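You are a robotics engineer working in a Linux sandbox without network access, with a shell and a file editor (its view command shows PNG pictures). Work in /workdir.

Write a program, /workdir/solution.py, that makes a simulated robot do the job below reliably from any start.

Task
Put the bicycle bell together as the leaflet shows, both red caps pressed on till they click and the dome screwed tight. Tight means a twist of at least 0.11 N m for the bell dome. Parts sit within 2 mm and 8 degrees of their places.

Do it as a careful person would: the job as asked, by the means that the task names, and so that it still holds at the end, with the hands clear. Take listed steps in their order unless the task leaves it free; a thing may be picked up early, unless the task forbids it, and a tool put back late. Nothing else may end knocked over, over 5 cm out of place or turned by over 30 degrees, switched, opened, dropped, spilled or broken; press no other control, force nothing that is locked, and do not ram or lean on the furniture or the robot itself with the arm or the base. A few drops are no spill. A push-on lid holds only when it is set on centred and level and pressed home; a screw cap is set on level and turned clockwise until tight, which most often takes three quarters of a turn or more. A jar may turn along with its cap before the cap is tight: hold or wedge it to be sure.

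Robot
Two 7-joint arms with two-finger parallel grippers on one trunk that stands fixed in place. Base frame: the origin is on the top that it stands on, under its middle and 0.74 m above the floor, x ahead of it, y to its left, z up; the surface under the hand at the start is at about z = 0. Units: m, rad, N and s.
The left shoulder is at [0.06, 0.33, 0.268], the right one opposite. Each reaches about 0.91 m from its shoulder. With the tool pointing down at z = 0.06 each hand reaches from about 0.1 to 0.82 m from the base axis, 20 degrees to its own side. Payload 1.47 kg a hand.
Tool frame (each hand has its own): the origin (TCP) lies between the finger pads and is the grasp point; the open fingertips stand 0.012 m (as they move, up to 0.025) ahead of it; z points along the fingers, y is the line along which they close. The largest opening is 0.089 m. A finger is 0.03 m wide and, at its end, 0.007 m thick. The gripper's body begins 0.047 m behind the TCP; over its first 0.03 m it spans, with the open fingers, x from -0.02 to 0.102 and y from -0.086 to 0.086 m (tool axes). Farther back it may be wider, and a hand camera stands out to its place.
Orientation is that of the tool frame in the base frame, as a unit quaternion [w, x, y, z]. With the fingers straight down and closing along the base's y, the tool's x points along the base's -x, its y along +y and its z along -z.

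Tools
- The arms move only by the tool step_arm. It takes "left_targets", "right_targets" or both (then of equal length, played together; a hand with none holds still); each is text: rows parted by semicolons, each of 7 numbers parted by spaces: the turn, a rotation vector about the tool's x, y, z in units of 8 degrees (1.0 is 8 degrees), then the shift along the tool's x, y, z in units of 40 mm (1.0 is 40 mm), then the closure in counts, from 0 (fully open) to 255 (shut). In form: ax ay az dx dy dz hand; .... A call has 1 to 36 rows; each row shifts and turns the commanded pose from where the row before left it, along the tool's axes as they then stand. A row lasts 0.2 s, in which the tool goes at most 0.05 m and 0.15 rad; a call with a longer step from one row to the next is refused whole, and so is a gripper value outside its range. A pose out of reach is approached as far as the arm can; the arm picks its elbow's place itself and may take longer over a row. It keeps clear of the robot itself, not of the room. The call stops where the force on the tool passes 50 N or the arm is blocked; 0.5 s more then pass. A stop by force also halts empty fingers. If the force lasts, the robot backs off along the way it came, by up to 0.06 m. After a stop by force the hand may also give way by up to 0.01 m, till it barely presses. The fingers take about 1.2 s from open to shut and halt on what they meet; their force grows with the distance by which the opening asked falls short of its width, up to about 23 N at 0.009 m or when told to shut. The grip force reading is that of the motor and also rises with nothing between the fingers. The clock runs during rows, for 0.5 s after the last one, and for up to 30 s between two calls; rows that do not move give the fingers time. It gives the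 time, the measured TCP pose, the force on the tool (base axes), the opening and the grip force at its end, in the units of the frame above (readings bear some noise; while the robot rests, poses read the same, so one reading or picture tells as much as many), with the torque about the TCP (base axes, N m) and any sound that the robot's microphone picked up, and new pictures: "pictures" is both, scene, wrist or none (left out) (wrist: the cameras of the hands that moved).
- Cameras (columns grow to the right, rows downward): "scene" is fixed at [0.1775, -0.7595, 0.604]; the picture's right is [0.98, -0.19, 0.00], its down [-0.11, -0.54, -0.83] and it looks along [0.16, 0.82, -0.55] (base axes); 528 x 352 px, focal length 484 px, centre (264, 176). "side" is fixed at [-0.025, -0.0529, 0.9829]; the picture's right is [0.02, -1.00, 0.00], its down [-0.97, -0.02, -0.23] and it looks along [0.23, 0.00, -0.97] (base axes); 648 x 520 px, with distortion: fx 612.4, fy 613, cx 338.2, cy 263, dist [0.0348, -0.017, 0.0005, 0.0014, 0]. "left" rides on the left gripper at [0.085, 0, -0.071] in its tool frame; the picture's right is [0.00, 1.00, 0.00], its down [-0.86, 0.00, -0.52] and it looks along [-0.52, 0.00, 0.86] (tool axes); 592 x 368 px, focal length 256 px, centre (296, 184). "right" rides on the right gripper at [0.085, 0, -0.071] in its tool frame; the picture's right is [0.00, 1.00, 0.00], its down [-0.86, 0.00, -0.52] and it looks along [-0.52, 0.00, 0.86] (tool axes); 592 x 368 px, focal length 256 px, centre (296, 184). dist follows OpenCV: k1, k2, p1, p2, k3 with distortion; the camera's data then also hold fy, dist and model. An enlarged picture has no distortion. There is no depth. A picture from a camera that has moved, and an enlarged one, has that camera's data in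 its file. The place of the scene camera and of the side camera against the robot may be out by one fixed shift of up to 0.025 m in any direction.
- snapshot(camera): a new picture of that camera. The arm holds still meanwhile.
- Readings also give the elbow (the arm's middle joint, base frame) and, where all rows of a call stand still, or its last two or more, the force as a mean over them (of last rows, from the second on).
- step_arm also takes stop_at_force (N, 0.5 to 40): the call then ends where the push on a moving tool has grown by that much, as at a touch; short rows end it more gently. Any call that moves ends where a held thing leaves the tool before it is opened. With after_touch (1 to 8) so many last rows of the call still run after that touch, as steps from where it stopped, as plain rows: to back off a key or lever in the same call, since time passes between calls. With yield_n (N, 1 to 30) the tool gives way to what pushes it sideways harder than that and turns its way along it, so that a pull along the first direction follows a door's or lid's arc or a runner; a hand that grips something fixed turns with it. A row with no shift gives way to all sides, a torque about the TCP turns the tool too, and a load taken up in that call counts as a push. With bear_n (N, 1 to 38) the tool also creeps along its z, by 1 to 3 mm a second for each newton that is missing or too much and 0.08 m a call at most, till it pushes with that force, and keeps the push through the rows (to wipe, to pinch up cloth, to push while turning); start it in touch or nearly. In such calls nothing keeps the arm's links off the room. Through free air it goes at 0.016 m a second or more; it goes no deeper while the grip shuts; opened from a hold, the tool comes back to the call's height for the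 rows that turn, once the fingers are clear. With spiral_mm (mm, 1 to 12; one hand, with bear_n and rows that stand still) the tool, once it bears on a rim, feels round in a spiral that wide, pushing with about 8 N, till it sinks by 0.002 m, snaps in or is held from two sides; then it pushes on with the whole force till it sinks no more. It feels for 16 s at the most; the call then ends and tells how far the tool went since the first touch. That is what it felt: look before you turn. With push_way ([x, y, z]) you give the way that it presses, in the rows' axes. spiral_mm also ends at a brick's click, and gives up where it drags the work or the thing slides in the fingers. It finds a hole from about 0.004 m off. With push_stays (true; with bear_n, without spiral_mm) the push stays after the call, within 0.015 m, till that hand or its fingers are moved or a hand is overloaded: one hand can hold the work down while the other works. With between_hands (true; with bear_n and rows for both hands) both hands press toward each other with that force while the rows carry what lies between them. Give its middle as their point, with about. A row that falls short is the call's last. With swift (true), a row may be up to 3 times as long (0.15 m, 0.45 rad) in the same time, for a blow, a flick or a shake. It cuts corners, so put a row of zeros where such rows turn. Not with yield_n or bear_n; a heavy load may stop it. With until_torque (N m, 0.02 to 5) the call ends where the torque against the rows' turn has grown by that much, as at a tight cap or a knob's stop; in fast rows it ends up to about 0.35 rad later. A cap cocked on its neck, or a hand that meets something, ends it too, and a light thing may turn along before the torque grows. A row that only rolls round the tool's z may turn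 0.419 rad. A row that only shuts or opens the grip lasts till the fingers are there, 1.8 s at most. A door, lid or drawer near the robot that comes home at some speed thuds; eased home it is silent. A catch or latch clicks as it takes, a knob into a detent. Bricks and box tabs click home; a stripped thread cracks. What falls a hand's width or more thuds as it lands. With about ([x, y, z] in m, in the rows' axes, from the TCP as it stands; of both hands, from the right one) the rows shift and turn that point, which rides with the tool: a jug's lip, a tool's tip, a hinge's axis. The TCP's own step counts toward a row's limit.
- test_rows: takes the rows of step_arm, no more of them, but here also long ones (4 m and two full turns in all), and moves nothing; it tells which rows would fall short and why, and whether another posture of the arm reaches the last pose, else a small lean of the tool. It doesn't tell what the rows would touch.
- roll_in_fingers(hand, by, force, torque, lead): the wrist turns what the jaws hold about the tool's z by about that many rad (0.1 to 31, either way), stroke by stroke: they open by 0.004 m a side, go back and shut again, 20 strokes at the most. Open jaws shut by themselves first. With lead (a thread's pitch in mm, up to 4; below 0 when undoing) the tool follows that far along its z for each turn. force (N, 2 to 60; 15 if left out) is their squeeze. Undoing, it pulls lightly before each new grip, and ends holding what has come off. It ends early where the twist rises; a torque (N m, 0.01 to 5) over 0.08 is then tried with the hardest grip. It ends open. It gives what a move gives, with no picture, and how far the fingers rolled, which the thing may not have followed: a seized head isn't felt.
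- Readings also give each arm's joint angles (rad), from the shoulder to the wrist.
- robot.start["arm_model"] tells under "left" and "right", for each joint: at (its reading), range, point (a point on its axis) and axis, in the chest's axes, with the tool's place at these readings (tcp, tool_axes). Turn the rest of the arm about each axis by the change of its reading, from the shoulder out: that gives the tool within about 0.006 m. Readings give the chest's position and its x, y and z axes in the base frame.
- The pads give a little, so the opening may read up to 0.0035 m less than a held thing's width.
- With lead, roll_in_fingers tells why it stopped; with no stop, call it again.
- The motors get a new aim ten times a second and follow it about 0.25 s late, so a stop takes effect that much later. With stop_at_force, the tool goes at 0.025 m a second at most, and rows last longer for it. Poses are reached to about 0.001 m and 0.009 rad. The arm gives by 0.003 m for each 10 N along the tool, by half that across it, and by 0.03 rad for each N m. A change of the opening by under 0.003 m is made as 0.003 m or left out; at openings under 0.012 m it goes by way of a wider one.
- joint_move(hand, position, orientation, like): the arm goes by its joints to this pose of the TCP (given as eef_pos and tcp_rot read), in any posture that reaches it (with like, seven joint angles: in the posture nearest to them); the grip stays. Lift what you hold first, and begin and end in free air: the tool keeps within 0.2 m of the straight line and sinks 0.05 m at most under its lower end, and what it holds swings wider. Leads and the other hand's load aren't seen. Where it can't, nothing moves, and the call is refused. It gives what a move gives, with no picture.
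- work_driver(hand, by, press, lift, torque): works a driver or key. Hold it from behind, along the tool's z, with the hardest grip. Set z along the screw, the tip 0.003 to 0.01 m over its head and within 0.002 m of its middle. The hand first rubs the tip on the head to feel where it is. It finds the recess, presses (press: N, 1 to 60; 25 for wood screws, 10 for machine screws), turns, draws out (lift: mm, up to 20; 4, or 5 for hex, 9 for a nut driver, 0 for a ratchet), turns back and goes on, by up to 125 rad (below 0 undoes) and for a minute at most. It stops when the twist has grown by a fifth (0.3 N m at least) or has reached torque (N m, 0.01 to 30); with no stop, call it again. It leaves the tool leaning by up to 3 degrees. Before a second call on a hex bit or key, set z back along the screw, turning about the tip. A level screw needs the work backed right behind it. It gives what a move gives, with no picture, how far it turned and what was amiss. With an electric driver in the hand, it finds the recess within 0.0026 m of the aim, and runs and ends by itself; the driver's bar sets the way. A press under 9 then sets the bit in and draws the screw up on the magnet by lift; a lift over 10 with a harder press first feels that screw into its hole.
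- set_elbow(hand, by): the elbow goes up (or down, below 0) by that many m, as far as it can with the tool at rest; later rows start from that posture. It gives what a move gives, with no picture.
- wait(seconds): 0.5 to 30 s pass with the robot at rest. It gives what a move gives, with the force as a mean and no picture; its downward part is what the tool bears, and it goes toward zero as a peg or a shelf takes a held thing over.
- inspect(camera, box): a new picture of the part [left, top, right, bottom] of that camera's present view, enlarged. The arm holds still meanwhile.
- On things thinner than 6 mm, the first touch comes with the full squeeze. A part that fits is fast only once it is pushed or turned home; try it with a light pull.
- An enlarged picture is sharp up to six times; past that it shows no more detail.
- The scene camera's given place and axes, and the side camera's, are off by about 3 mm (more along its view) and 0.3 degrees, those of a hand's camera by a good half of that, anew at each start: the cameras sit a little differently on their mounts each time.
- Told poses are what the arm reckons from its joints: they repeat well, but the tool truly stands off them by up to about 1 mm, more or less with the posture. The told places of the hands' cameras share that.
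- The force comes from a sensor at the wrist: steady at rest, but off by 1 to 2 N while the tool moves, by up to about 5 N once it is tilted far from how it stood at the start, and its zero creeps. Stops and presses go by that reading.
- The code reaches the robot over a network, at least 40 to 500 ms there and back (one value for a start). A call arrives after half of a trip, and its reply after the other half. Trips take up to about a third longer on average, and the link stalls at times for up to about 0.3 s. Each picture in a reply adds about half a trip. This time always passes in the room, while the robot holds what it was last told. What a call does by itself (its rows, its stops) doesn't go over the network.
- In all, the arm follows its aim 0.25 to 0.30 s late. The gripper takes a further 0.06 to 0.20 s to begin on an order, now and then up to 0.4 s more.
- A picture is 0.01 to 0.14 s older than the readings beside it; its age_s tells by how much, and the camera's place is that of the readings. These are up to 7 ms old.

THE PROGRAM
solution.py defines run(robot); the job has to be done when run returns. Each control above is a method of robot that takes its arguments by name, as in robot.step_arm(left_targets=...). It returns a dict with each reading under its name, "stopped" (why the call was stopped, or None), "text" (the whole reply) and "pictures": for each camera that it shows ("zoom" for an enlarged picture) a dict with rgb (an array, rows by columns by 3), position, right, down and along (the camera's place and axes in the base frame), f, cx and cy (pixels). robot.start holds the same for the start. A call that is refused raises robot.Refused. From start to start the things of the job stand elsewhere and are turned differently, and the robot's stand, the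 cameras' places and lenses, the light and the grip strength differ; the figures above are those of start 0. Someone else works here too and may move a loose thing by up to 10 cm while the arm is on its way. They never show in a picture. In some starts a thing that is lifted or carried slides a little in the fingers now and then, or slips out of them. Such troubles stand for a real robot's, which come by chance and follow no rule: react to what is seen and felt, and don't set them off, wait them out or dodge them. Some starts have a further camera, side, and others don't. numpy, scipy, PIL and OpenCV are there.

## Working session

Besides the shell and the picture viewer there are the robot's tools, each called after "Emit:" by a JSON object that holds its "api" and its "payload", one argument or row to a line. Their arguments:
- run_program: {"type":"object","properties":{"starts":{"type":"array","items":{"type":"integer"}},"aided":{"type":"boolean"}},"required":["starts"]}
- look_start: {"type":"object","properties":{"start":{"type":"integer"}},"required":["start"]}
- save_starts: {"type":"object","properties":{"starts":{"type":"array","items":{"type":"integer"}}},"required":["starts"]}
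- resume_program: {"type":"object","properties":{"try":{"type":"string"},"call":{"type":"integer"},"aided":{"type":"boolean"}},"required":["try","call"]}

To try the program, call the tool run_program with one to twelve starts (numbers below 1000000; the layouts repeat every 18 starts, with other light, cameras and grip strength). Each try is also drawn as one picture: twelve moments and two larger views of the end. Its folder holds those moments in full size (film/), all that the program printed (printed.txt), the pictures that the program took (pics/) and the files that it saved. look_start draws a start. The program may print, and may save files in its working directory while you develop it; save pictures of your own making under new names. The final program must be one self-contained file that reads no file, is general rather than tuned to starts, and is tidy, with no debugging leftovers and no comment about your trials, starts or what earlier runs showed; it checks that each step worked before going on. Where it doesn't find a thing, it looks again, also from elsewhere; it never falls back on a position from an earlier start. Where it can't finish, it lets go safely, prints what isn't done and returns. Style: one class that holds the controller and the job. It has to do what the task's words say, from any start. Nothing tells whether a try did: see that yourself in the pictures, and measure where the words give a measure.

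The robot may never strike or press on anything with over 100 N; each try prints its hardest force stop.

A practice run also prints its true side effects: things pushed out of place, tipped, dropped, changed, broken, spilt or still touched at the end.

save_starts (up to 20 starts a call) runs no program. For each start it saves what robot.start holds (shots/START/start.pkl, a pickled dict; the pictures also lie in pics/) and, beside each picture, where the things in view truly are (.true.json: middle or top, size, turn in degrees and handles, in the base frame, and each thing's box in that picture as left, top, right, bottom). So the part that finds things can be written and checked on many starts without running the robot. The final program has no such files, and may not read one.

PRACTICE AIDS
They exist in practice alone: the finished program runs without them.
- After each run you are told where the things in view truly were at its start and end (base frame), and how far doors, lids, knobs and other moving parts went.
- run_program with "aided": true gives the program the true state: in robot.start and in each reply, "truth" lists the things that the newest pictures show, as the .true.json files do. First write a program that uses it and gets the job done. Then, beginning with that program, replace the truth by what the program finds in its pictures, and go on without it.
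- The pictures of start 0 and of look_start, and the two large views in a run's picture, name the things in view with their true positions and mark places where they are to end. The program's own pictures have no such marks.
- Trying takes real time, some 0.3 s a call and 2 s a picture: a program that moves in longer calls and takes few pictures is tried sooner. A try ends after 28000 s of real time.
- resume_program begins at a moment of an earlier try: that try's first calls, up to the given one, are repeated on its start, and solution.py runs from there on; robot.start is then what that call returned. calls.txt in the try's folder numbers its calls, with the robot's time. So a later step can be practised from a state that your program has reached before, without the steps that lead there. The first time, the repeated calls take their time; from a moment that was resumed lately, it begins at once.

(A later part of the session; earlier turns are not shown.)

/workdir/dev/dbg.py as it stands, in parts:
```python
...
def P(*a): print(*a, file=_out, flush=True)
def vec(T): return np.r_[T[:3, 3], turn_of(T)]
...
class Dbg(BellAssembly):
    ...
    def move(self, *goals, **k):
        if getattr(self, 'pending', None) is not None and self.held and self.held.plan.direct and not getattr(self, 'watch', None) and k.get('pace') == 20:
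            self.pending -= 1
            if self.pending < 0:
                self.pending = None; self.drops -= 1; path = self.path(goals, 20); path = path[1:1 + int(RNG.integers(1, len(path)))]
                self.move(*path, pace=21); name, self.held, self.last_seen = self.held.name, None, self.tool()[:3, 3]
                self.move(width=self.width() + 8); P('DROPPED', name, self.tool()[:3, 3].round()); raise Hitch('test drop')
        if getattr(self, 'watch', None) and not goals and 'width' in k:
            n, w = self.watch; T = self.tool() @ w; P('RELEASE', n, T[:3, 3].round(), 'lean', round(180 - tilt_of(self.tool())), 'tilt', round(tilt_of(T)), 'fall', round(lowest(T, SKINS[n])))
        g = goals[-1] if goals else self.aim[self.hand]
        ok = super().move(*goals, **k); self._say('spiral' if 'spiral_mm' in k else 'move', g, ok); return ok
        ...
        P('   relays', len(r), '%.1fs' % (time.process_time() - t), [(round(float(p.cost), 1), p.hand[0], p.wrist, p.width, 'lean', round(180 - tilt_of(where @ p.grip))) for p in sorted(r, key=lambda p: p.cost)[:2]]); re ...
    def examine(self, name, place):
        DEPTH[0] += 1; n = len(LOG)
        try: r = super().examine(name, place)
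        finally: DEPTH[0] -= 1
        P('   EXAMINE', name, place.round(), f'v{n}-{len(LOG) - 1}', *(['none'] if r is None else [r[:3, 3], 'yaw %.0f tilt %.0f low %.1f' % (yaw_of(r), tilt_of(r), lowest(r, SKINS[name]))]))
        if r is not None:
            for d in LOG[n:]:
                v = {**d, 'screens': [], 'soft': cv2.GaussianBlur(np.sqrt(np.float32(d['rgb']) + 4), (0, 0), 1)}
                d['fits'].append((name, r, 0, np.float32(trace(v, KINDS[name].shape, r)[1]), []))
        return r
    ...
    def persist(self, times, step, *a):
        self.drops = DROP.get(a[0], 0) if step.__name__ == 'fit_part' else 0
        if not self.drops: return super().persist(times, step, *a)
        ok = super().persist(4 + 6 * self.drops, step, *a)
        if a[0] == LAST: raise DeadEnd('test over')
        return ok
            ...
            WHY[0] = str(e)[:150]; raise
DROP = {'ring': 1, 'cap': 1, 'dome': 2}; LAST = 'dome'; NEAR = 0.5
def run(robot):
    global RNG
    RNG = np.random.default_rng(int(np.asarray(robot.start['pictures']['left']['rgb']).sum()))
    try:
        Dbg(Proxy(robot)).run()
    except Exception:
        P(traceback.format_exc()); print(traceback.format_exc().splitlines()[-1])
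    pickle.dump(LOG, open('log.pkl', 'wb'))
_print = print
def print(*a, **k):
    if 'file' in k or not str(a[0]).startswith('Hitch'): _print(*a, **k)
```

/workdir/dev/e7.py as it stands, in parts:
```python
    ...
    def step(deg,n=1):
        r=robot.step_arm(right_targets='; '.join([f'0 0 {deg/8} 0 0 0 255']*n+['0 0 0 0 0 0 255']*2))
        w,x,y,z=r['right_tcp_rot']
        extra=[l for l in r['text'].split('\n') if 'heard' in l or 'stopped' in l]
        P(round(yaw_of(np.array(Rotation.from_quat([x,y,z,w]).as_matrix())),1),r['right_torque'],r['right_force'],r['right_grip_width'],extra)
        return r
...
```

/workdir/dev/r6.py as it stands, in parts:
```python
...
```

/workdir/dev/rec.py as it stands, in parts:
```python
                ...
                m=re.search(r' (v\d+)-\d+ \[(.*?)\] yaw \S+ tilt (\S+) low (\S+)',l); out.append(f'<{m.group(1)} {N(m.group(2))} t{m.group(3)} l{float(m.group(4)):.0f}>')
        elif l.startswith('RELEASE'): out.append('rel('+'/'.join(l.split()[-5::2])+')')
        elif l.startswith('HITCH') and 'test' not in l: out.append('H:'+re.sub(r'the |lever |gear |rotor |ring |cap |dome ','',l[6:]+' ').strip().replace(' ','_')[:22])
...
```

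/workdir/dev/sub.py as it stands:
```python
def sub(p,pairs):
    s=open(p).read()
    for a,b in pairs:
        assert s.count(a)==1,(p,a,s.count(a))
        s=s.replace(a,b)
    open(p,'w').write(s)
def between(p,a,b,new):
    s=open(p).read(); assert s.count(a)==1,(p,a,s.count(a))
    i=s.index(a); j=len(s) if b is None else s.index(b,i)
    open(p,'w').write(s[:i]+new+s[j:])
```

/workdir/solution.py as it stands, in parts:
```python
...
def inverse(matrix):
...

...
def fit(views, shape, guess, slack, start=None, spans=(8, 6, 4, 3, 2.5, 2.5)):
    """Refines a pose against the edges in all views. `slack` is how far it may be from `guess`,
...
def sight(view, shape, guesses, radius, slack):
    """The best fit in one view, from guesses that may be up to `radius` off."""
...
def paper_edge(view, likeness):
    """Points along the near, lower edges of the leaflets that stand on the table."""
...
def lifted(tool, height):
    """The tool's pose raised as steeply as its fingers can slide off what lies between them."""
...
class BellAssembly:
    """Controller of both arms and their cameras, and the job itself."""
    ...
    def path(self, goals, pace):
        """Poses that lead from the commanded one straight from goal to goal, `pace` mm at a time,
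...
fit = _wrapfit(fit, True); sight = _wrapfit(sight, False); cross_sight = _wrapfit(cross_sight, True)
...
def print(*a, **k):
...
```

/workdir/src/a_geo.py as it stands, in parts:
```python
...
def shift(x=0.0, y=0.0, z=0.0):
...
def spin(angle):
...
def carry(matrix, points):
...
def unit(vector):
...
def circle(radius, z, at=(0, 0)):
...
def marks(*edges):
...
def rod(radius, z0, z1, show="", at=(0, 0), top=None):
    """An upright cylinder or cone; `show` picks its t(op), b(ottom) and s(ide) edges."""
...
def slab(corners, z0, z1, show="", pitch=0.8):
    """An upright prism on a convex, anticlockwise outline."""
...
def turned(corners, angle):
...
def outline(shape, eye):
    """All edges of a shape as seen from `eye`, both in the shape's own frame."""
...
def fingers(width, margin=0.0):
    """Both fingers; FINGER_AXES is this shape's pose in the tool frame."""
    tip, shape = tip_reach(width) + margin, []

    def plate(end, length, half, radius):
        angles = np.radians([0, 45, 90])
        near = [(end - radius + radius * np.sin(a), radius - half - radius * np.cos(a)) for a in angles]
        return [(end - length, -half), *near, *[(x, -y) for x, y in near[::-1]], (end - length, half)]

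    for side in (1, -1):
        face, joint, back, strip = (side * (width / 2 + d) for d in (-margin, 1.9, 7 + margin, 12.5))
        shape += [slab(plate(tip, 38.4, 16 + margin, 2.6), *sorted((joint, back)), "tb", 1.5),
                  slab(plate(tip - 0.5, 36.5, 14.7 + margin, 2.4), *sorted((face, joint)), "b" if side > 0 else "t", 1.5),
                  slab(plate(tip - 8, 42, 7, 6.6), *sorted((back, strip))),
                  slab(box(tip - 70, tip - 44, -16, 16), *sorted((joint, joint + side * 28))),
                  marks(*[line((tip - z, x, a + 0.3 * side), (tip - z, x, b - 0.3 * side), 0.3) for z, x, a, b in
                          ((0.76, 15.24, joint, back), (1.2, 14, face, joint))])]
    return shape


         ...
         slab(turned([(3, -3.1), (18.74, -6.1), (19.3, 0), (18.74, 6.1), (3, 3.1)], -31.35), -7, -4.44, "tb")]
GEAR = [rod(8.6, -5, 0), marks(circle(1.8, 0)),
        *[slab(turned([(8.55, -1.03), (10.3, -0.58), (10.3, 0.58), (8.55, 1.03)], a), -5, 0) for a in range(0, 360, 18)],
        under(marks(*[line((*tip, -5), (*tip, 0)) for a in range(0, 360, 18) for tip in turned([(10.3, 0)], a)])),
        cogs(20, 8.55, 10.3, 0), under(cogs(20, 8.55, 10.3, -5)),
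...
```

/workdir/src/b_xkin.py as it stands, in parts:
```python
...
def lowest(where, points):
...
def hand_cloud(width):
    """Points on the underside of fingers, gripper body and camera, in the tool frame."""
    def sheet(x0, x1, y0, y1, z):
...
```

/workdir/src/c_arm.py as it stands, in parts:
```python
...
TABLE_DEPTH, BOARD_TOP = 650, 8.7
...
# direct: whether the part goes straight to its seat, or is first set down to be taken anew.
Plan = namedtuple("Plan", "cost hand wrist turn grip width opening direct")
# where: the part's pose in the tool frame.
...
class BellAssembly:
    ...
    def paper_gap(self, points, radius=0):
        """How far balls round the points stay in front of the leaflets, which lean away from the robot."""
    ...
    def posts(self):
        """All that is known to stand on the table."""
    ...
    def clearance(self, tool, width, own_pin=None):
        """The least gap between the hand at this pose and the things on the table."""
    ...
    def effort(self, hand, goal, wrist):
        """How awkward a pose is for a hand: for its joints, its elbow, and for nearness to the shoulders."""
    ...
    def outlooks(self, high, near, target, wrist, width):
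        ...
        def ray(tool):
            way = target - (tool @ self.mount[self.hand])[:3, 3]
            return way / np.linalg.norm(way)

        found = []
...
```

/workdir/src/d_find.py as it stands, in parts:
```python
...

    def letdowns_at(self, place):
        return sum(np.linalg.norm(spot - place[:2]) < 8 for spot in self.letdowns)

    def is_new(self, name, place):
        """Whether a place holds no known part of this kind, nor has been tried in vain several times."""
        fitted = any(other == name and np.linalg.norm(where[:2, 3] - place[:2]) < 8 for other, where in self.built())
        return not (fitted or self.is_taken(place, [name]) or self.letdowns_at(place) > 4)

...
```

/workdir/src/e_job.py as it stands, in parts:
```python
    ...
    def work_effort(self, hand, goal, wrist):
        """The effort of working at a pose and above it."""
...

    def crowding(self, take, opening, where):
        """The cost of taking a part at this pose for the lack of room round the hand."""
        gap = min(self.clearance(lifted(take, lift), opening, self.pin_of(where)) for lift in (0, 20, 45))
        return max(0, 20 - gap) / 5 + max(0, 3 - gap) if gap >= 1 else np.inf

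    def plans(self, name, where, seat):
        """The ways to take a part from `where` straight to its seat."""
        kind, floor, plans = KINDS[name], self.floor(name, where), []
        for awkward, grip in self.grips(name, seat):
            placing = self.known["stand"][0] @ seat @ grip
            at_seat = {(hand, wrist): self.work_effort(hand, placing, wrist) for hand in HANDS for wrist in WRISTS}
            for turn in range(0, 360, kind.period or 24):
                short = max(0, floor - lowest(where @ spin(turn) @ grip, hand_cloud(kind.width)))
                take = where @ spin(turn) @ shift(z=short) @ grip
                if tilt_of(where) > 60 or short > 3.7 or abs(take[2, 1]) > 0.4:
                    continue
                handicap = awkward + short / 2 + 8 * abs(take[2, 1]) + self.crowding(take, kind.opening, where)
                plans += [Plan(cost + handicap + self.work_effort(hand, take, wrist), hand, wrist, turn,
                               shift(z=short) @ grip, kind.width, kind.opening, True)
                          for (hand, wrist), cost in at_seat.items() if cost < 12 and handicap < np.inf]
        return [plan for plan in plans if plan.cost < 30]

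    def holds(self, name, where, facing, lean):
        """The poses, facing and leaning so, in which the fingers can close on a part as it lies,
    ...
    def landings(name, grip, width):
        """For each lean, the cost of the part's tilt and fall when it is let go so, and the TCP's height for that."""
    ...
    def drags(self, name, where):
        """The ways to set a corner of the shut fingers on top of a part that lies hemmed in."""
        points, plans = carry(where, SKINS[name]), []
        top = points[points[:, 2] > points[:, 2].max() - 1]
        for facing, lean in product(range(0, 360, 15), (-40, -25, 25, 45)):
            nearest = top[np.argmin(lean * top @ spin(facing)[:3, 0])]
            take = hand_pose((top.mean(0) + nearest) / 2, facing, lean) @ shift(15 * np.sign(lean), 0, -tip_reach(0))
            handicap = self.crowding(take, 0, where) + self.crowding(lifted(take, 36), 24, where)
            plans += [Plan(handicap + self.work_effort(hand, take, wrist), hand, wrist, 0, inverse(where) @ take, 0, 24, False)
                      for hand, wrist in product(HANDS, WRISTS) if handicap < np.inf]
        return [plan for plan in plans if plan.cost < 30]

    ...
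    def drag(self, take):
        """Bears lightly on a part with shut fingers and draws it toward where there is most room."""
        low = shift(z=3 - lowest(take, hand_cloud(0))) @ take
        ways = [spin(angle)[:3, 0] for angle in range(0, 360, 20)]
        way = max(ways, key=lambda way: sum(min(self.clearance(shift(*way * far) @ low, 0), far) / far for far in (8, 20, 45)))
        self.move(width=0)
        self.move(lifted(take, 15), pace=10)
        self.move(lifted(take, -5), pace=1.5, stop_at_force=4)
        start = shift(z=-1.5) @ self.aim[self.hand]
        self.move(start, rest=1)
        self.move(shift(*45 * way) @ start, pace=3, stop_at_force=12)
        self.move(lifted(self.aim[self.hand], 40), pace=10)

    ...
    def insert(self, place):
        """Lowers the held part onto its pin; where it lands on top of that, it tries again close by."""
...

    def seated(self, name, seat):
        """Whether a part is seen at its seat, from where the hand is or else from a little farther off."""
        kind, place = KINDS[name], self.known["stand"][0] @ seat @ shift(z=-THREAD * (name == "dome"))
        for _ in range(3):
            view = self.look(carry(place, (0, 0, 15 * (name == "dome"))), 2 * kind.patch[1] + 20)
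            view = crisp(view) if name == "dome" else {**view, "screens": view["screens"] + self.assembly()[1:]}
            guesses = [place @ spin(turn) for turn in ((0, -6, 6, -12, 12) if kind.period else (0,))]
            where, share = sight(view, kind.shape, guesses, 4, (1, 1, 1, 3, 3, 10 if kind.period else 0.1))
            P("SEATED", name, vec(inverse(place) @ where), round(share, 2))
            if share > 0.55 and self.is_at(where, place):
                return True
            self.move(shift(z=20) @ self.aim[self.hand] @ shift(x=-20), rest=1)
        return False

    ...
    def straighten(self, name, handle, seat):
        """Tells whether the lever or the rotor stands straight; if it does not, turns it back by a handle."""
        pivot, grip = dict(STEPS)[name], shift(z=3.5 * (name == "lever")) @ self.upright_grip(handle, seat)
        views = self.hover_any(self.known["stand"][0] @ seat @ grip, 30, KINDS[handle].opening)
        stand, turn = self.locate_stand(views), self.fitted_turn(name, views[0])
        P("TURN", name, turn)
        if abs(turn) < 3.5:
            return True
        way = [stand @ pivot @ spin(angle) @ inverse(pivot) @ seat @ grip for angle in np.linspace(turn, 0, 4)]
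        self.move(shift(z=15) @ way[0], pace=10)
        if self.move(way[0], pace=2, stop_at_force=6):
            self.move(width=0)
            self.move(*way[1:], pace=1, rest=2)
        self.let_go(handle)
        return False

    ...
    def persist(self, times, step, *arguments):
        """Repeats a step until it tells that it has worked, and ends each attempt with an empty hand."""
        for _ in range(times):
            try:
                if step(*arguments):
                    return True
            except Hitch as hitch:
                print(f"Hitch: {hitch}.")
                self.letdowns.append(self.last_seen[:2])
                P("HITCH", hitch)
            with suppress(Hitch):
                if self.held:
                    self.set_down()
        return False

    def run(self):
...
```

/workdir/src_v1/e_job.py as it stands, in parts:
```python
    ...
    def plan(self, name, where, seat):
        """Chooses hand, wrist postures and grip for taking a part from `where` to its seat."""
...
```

```bash
cd /workdir; python3 - <<'E'
import sys; sys.path.insert(0,'dev')
from sub import *
sub('src/e_job.py',[
("    def crowding(self, take, opening, where):","    def crowding(self, take, opening, where, least=1):"),
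("if gap >= 1 else np.inf","if gap >= least else np.inf"),
("handicap = self.crowding(take, 0, where) + self.crowding(lifted(take, 36), 24, where)","handicap = self.crowding(take, 0, where, -1) + self.crowding(lifted(take, 36), 24, where, -1)"),
("        return [plan for plan in plans if plan.cost < 30]\n\n    @staticmethod","        return [plan for plan in plans if plan.cost < 40]\n\n    @staticmethod"),
])
sub('dev/dbg.py',[("    def examine(self, name, place):",'''    def letdowns_at(self, place):
        if sys._getframe(1).f_code.co_name == 'approach' and getattr(self, 'force_drag', 0):
            self.force_drag = 0; return 2
        return super().letdowns_at(place)
    def drag(self, take):
        P('DRAG', take[:3, 3].round()); return super().drag(take)
    def examine(self, name, place):'''),
("self.pending = None; self.drops -= 1;","self.pending = None; self.drops -= 1; self.force_drag = RNG.random() < FORCE_DRAG;"),
("        self.drops = DROP.get(a[0], 0) if step.__name__ == 'fit_part' else 0\n","        if step.__name__ != 'fit_part': return super().persist(times, step, *a)\n        self.drops = DROP.get(a[0], 0)\n"),
("        if a[0] == LAST: raise","        if a[0] == LAST and ok: raise"),
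("DROP = {'ring': 1, 'cap': 1, 'dome': 2}; LAST = 'dome'; NEAR = 0.5","DROP = {'lever': 1, 'gear': 2, 'rotor': 2}; LAST = 'rotor'; NEAR = 0.4; FORCE_DRAG = 0.3"),
])
sub('dev/rec.py',[("        elif l.startswith('RELEASE')","        elif l.startswith('DRAG'): out.append('drag')\n        elif l.startswith('RELEASE')")])
E
dev/mk2.sh dev/dbg.py; python3 -m pyflakes solution.py; cd dev; sed -i 's/for run,s,sel in .*/for run,s,sel in ((33,412,(125,)),(32,404,(82,))):/' r6.py; python3 r6.py | sed 's/np.float64//g'
```

```text
412 125 ring [195.38 -94.37   2.65] 0 7s
  drags 11
   17.9 right 150 w0 take [186.6 -99.3  30.3] f30 lean 45 gap -2.9 part@tips [-12.5   0.1   2.4]
   21.2 right 150 w0 take [188.8 -98.1  30.8] f-150 lean -40 gap -3.4 part@tips [12.3 -0.1  2.1]
   way 180
404 82 lever [48.69 56.8   3.05] 21 22s
   76.1 left 150 w23 take [48.4 64.5 30.6] f48 lean -30 gap 4.7 part@tips [9.  5.4 1.7] | rel [315. 295.  29.] f90 lean 55 tilt 162->109 fall 0
  drags 7
   20.9 left 150 w0 take [29.7 61.  43.2] f120 lean -40 gap -10.4 part@tips [15.8 14.3 14.9]
   21.2 left -150 w0 take [29.7 61.  43.2] f120 lean -40 gap -10.4 part@tips [15.8 14.3 14.9]
   way 80
python3.13: No module named pyflakes
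```

```bash
cd /workdir; python3 - <<'E'
import sys; sys.path.insert(0,'dev')
from sub import *
sub('src/e_job.py',[('            P("SEATED", name, vec(inverse(place) @ where), round(share, 2))\n',''),('        P("TURN", name, turn)\n',''),('                P("HITCH", hitch)\n','')])
sub('dev/dbg.py',[("    if 'file' in k or not str(a[0]).startswith('Hitch'): _print(*a, **k)","    if 'file' in k or not str(a[0]).startswith('Hitch'): _print(*a, **k)\n    else: P('HITCH', a[0][7:-1])"),
("    def drag(self, take):","""    def seated(self, name, seat):
        r = super().seated(name, seat); P('SEATED', name, float(r)); return r
    def fitted_turn(self, name, view):
        r = super().fitted_turn(name, view)
        if sys._getframe(1).f_code.co_name == 'straighten': P('TURN', name, r)
        return r
    def drag(self, take):""")])
open('dev/tail.py','w').write('\n\ndef run(robot):\n    BellAssembly(robot).run()\n')
E
dev/mk2.sh dev/tail.py; grep -n "P(" solution.py | grep -v "STEP\|[A-Z]P(" ; awk 'length>120{print FILENAME":"FNR": "length}' src/*.py | tr '\n' ' '; echo; awk 'length>120' src/*.py
```

```text
src/a_geo.py:170: 125 src/a_geo.py:203: 122 src/a_geo.py:228: 121 src/b_xkin.py:67: 140 src/c_arm.py:146: 125 src/c_arm.py:161: 121 src/c_arm.py:175: 125 src/c_arm.py:176: 122 src/c_arm.py:315: 122 src/d_find.py:53: 121 src/e_job.py:12: 127 src/e_job.py:104: 122 src/e_job.py:119: 129 src/e_job.py:130: 127 src/e_job.py:161: 121 src/e_job.py:198: 127 src/e_job.py:283: 121 
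    return np.vstack([outline(shape, np.array([99.0, 0, 0]))[:, :3], *[piece["hull"] for piece in shape if "hull" in piece]])
                  slab(plate(tip - 0.5, 36.5, 14.7 + margin, 2.4), *sorted((face, joint)), "b" if side > 0 else "t", 1.5),
        *[slab(turned([(8.55, -1.03), (10.3, -0.58), (10.3, 0.58), (8.55, 1.03)], a), -5, 0) for a in range(0, 360, 18)],
    return np.array(sheet(-16, 16, inner, inner + 7, tip) + sheet(-13, 13, inner, inner + 7, tip) + sheet(-8, 8, inner, inner + 13, tip - 8)
        return [(name, stand @ seat) for stand in self.known["stand"] for name, seat in [("stand", np.eye(4)), *self.fitted]]
        x, y, radius, top, half_x, half_y, turn = np.array(self.posts() + [pin for pin in self.pins if pin != own_pin]).T
        walls = np.min(np.min([y - min(self.table), max(self.table) - y, TABLE_DEPTH - x], 0) - [90, 90, 90, 90, 55, 55, 55])
        return min(walls, joints[3:, 2].min() - 75, self.paper_gap(np.vstack([joints[5], carry(tool, (0, 0, -150))]), 50))
                found.append((max(0, 28 - parallax) / 6 + abs(y) / 120 + self.effort(self.hand, outlook, wrist), outlook))
            self.paper = np.vstack([self.paper[np.abs(self.paper[:, 1] - y) > 150], paper_edge(view, likeness["paper"])])
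                styles += [(11 * sense, pitch * sense) for pitch in (15, 30) for sense in (lean, -lean)[:1 + (name == "dome")]]
            landings[lean] = max(15, tilt) / 8 + (np.clip(tilt - 45, 0, 90) + max(0, part - hand)) / 2.5, -min(part, hand)
                        plans.append(Plan(handicap + effort(hand, wrist) + release, hand, wrist, 0, grip, width, opening, False))
            plans += [Plan(handicap + self.work_effort(hand, take, wrist), hand, wrist, 0, inverse(where) @ take, 0, 24, False)
        where, share = max((fit([view], kind.shape, guess @ spin(turn), (0.4, 0.4, 0.4, 2, 2, spare)) for turn in turns),
        way = max(ways, key=lambda way: sum(min(self.clearance(shift(*way * far) @ low, 0), far) / far for far in (8, 20, 45)))
        where, share = sight(view, shape, [seat @ spin(turn) for turn in range(-42, 43, 6)], 1, (0.5, 0.5, 0.5, 2, 2, 5))
```

```bash
cd /workdir; python3 - <<'E'
import sys; sys.path.insert(0,'dev')
from sub import *
sub('src/a_geo.py',[
('''    return np.vstack([outline(shape, np.array([99.0, 0, 0]))[:, :3], *[piece["hull"] for piece in shape if "hull" in piece]])
''','''    hulls = [piece["hull"] for piece in shape if "hull" in piece]
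    return np.vstack([outline(shape, np.array([99.0, 0, 0]))[:, :3], *hulls])
'''),
('''        shape += [slab(plate(tip, 38.4''','''        inward = "b" if side > 0 else "t"
        shape += [slab(plate(tip, 38.4'''),('''"b" if side > 0 else "t", 1.5),''','''inward, 1.5),'''),
('''GEAR = [rod(8.6, -5, 0), marks(circle(1.8, 0)),
        *[slab(turned([(8.55, -1.03), (10.3, -0.58), (10.3, 0.58), (8.55, 1.03)], a), -5, 0) for a in range(0, 360, 18)],
''','''TOOTH = [(8.55, -1.03), (10.3, -0.58), (10.3, 0.58), (8.55, 1.03)]
GEAR = [rod(8.6, -5, 0), marks(circle(1.8, 0)), *[slab(turned(TOOTH, a), -5, 0) for a in range(0, 360, 18)],
''')])
between('src/b_xkin.py',"    return np.array(sheet(-16",None,'''    return np.array(sheet(-16, 16, inner, inner + 7, tip) + sheet(-13, 13, inner, inner + 7, tip)
                    + sheet(-8, 8, inner, inner + 13, tip - 8) + sheet(-20, 20, inner, inner + 28, tip - 40)
                    + sheet(-22, 22, 0, inner + 42, -47) + sheet(20, 104, 0, 18, -50) + sheet(-55, 40, 0, 50, -75))


''')
sub('src/c_arm.py',[
('''        return [(name, stand @ seat) for stand in self.known["stand"] for name, seat in [("stand", np.eye(4)), *self.fitted]]
''','''        seats = [("stand", np.eye(4)), *self.fitted]
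        return [(name, stand @ seat) for stand in self.known["stand"] for name, seat in seats]
'''),
('''        x, y, radius, top, half_x, half_y, turn = np.array(self.posts() + [pin for pin in self.pins if pin != own_pin]).T
''','''        posts = self.posts() + [pin for pin in self.pins if pin != own_pin]
        x, y, radius, top, half_x, half_y, turn = np.array(posts).T
'''),
('''        walls = np.min(np.min([y - min(self.table), max(self.table) - y, TABLE_DEPTH - x], 0) - [90, 90, 90, 90, 55, 55, 55])
        return min(walls, joints[3:, 2].min() - 75, self.paper_gap(np.vstack([joints[5], carry(tool, (0, 0, -150))]), 50))
''','''        walls = np.min([y - min(self.table), max(self.table) - y, TABLE_DEPTH - x], 0) - (4 * [90] + 3 * [55])
        paper = self.paper_gap(np.vstack([joints[5], carry(tool, (0, 0, -150))]), 50)
        return min(walls.min(), joints[3:, 2].min() - 75, paper)
'''),
('''                found.append((max(0, 28 - parallax) / 6 + abs(y) / 120 + self.effort(self.hand, outlook, wrist), outlook))
''','''                cost = max(0, 28 - parallax) / 6 + abs(y) / 120 + self.effort(self.hand, outlook, wrist)
                found.append((cost, outlook))
'''),
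('''            way = target - (tool @ self.mount[self.hand])[:3, 3]
            return way / np.linalg.norm(way)
''','''            return unit(target - (tool @ self.mount[self.hand])[:3, 3])
''')])
sub('src/d_find.py',[
('''            self.paper = np.vstack([self.paper[np.abs(self.paper[:, 1] - y) > 150], paper_edge(view, likeness["paper"])])
''','''            elsewhere = self.paper[np.abs(self.paper[:, 1] - y) > 150]
            self.paper = np.vstack([elsewhere, paper_edge(view, likeness["paper"])])
''')])
sub('src/e_job.py',[
('''                styles += [(11 * sense, pitch * sense) for pitch in (15, 30) for sense in (lean, -lean)[:1 + (name == "dome")]]
''','''                senses = (lean, -lean) if name == "dome" else (lean,)
                styles += [(11 * sense, pitch * sense) for pitch in (15, 30) for sense in senses]
'''),
('''            landings[lean] = max(15, tilt) / 8 + (np.clip(tilt - 45, 0, 90) + max(0, part - hand)) / 2.5, -min(part, hand)
''','''            cost = max(15, tilt) / 8 + (np.clip(tilt - 45, 0, 90) + max(0, part - hand)) / 2.5
            landings[lean] = cost, -min(part, hand)
'''),
('''                        plans.append(Plan(handicap + effort(hand, wrist) + release, hand, wrist, 0, grip, width, opening, False))
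''','''                        plans.append(Plan(handicap + effort(hand, wrist) + release, hand, wrist, grip, width, opening))
'''),
('''            plans += [Plan(handicap + self.work_effort(hand, take, wrist), hand, wrist, 0, inverse(where) @ take, 0, 24, False)
''','''            plans += [Plan(handicap + self.work_effort(hand, take, wrist), hand, wrist, inverse(where) @ take, 0, 24)
'''),
('''hand, wrist, turn,
                               shift(z=short) @ grip, kind.width, kind.opening, True)''','''hand, wrist,
                               shift(z=short) @ grip, kind.width, kind.opening, turn, True)'''),
('''        where, share = max((fit([view], kind.shape, guess @ spin(turn), (0.4, 0.4, 0.4, 2, 2, spare)) for turn in turns),
                           key=lambda result: result[1])
''','''        fits = [fit([view], kind.shape, guess @ spin(turn), (0.4, 0.4, 0.4, 2, 2, spare)) for turn in turns]
        where, share = max(fits, key=lambda result: result[1])
'''),
('''        low = shift(z=3 - lowest(take, hand_cloud(0))) @ take
        ways = [spin(angle)[:3, 0] for angle in range(0, 360, 20)]
        way = max(ways, key=lambda way: sum(min(self.clearance(shift(*way * far) @ low, 0), far) / far for far in (8, 20, 45)))
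''','''        def openness(way):
            low = shift(z=3 - lowest(take, hand_cloud(0))) @ take
            return sum(min(1, self.clearance(shift(*way * far) @ low, 0) / far) for far in (8, 20, 45))

        way = max((spin(angle)[:3, 0] for angle in range(0, 360, 20)), key=openness)
'''),
('''        where, share = sight(view, shape, [seat @ spin(turn) for turn in range(-42, 43, 6)], 1, (0.5, 0.5, 0.5, 2, 2, 5))
''','''        guesses = [seat @ spin(turn) for turn in range(-42, 43, 6)]
        where, share = sight(view, shape, guesses, 1, (0.5, 0.5, 0.5, 2, 2, 5))
''')])
sub('src/c_arm.py',[('Plan = namedtuple("Plan", "cost hand wrist turn grip width opening direct")','Plan = namedtuple("Plan", "cost hand wrist grip width opening turn direct", defaults=(0, False))')])
import re
# blank lines at the seams between the files
for f,n in (('a_geo',2),('b_vis',2),('b_wsee',2),('b_xkin',2),('c_arm',1),('d_find',1),('e_job',0)):
    p=f'src/{f}.py'; s=open(p).read().strip('\n'); open(p,'w').write(s+'\n'+'\n'*n)
E
dev/mk2.sh dev/tail.py; awk 'length>120' solution.py; wc -l solution.py; python3 -m pycodestyle --max-line-length=120 solution.py 2>&1 | head -3; python3 - <<'E'
import ast,builtins,re
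s=open('/workdir/solution.py').read(); t=ast.parse(s)
defs={n.name for n in ast.walk(t) if isinstance(n,(ast.FunctionDef,ast.ClassDef))}
stores={n.id for n in ast.walk(t) if isinstance(n,ast.Name) and isinstance(n.ctx,ast.Store)}|{a.arg for a in ast.walk(t) if isinstance(a,ast.arg)}|{(a.asname or a.name) for a in ast.walk(t) if isinstance(a,ast.alias)}|{n.name for n in ast.walk(t) if isinstance(n,ast.ExceptHandler)}
loads={n.id for n in ast.walk(t) if isinstance(n,ast.Name) and isinstance(n.ctx,ast.Load)}
attrs={n.attr for n in ast.walk(t) if isinstance(n,ast.Attribute) and isinstance(n.value,ast.Name) and n.value.id=='self'}
aset={n.attr for n in ast.walk(t) if isinstance(n,ast.Attribute) and isinstance(n.ctx,ast.Store)}
print('undefined',loads-defs-stores-set(dir(builtins))); print('unused',(defs|stores)-loads-attrs); print('no attr',attrs-defs-aset)
E
cp solution.py /workdir/dev/clean_v1.py
```

```text
1543 solution.py
python3.13: No module named pycodestyle
undefined set()
unused {None, 'run', 'ground', '_', '__init__'}
no attr set()
```

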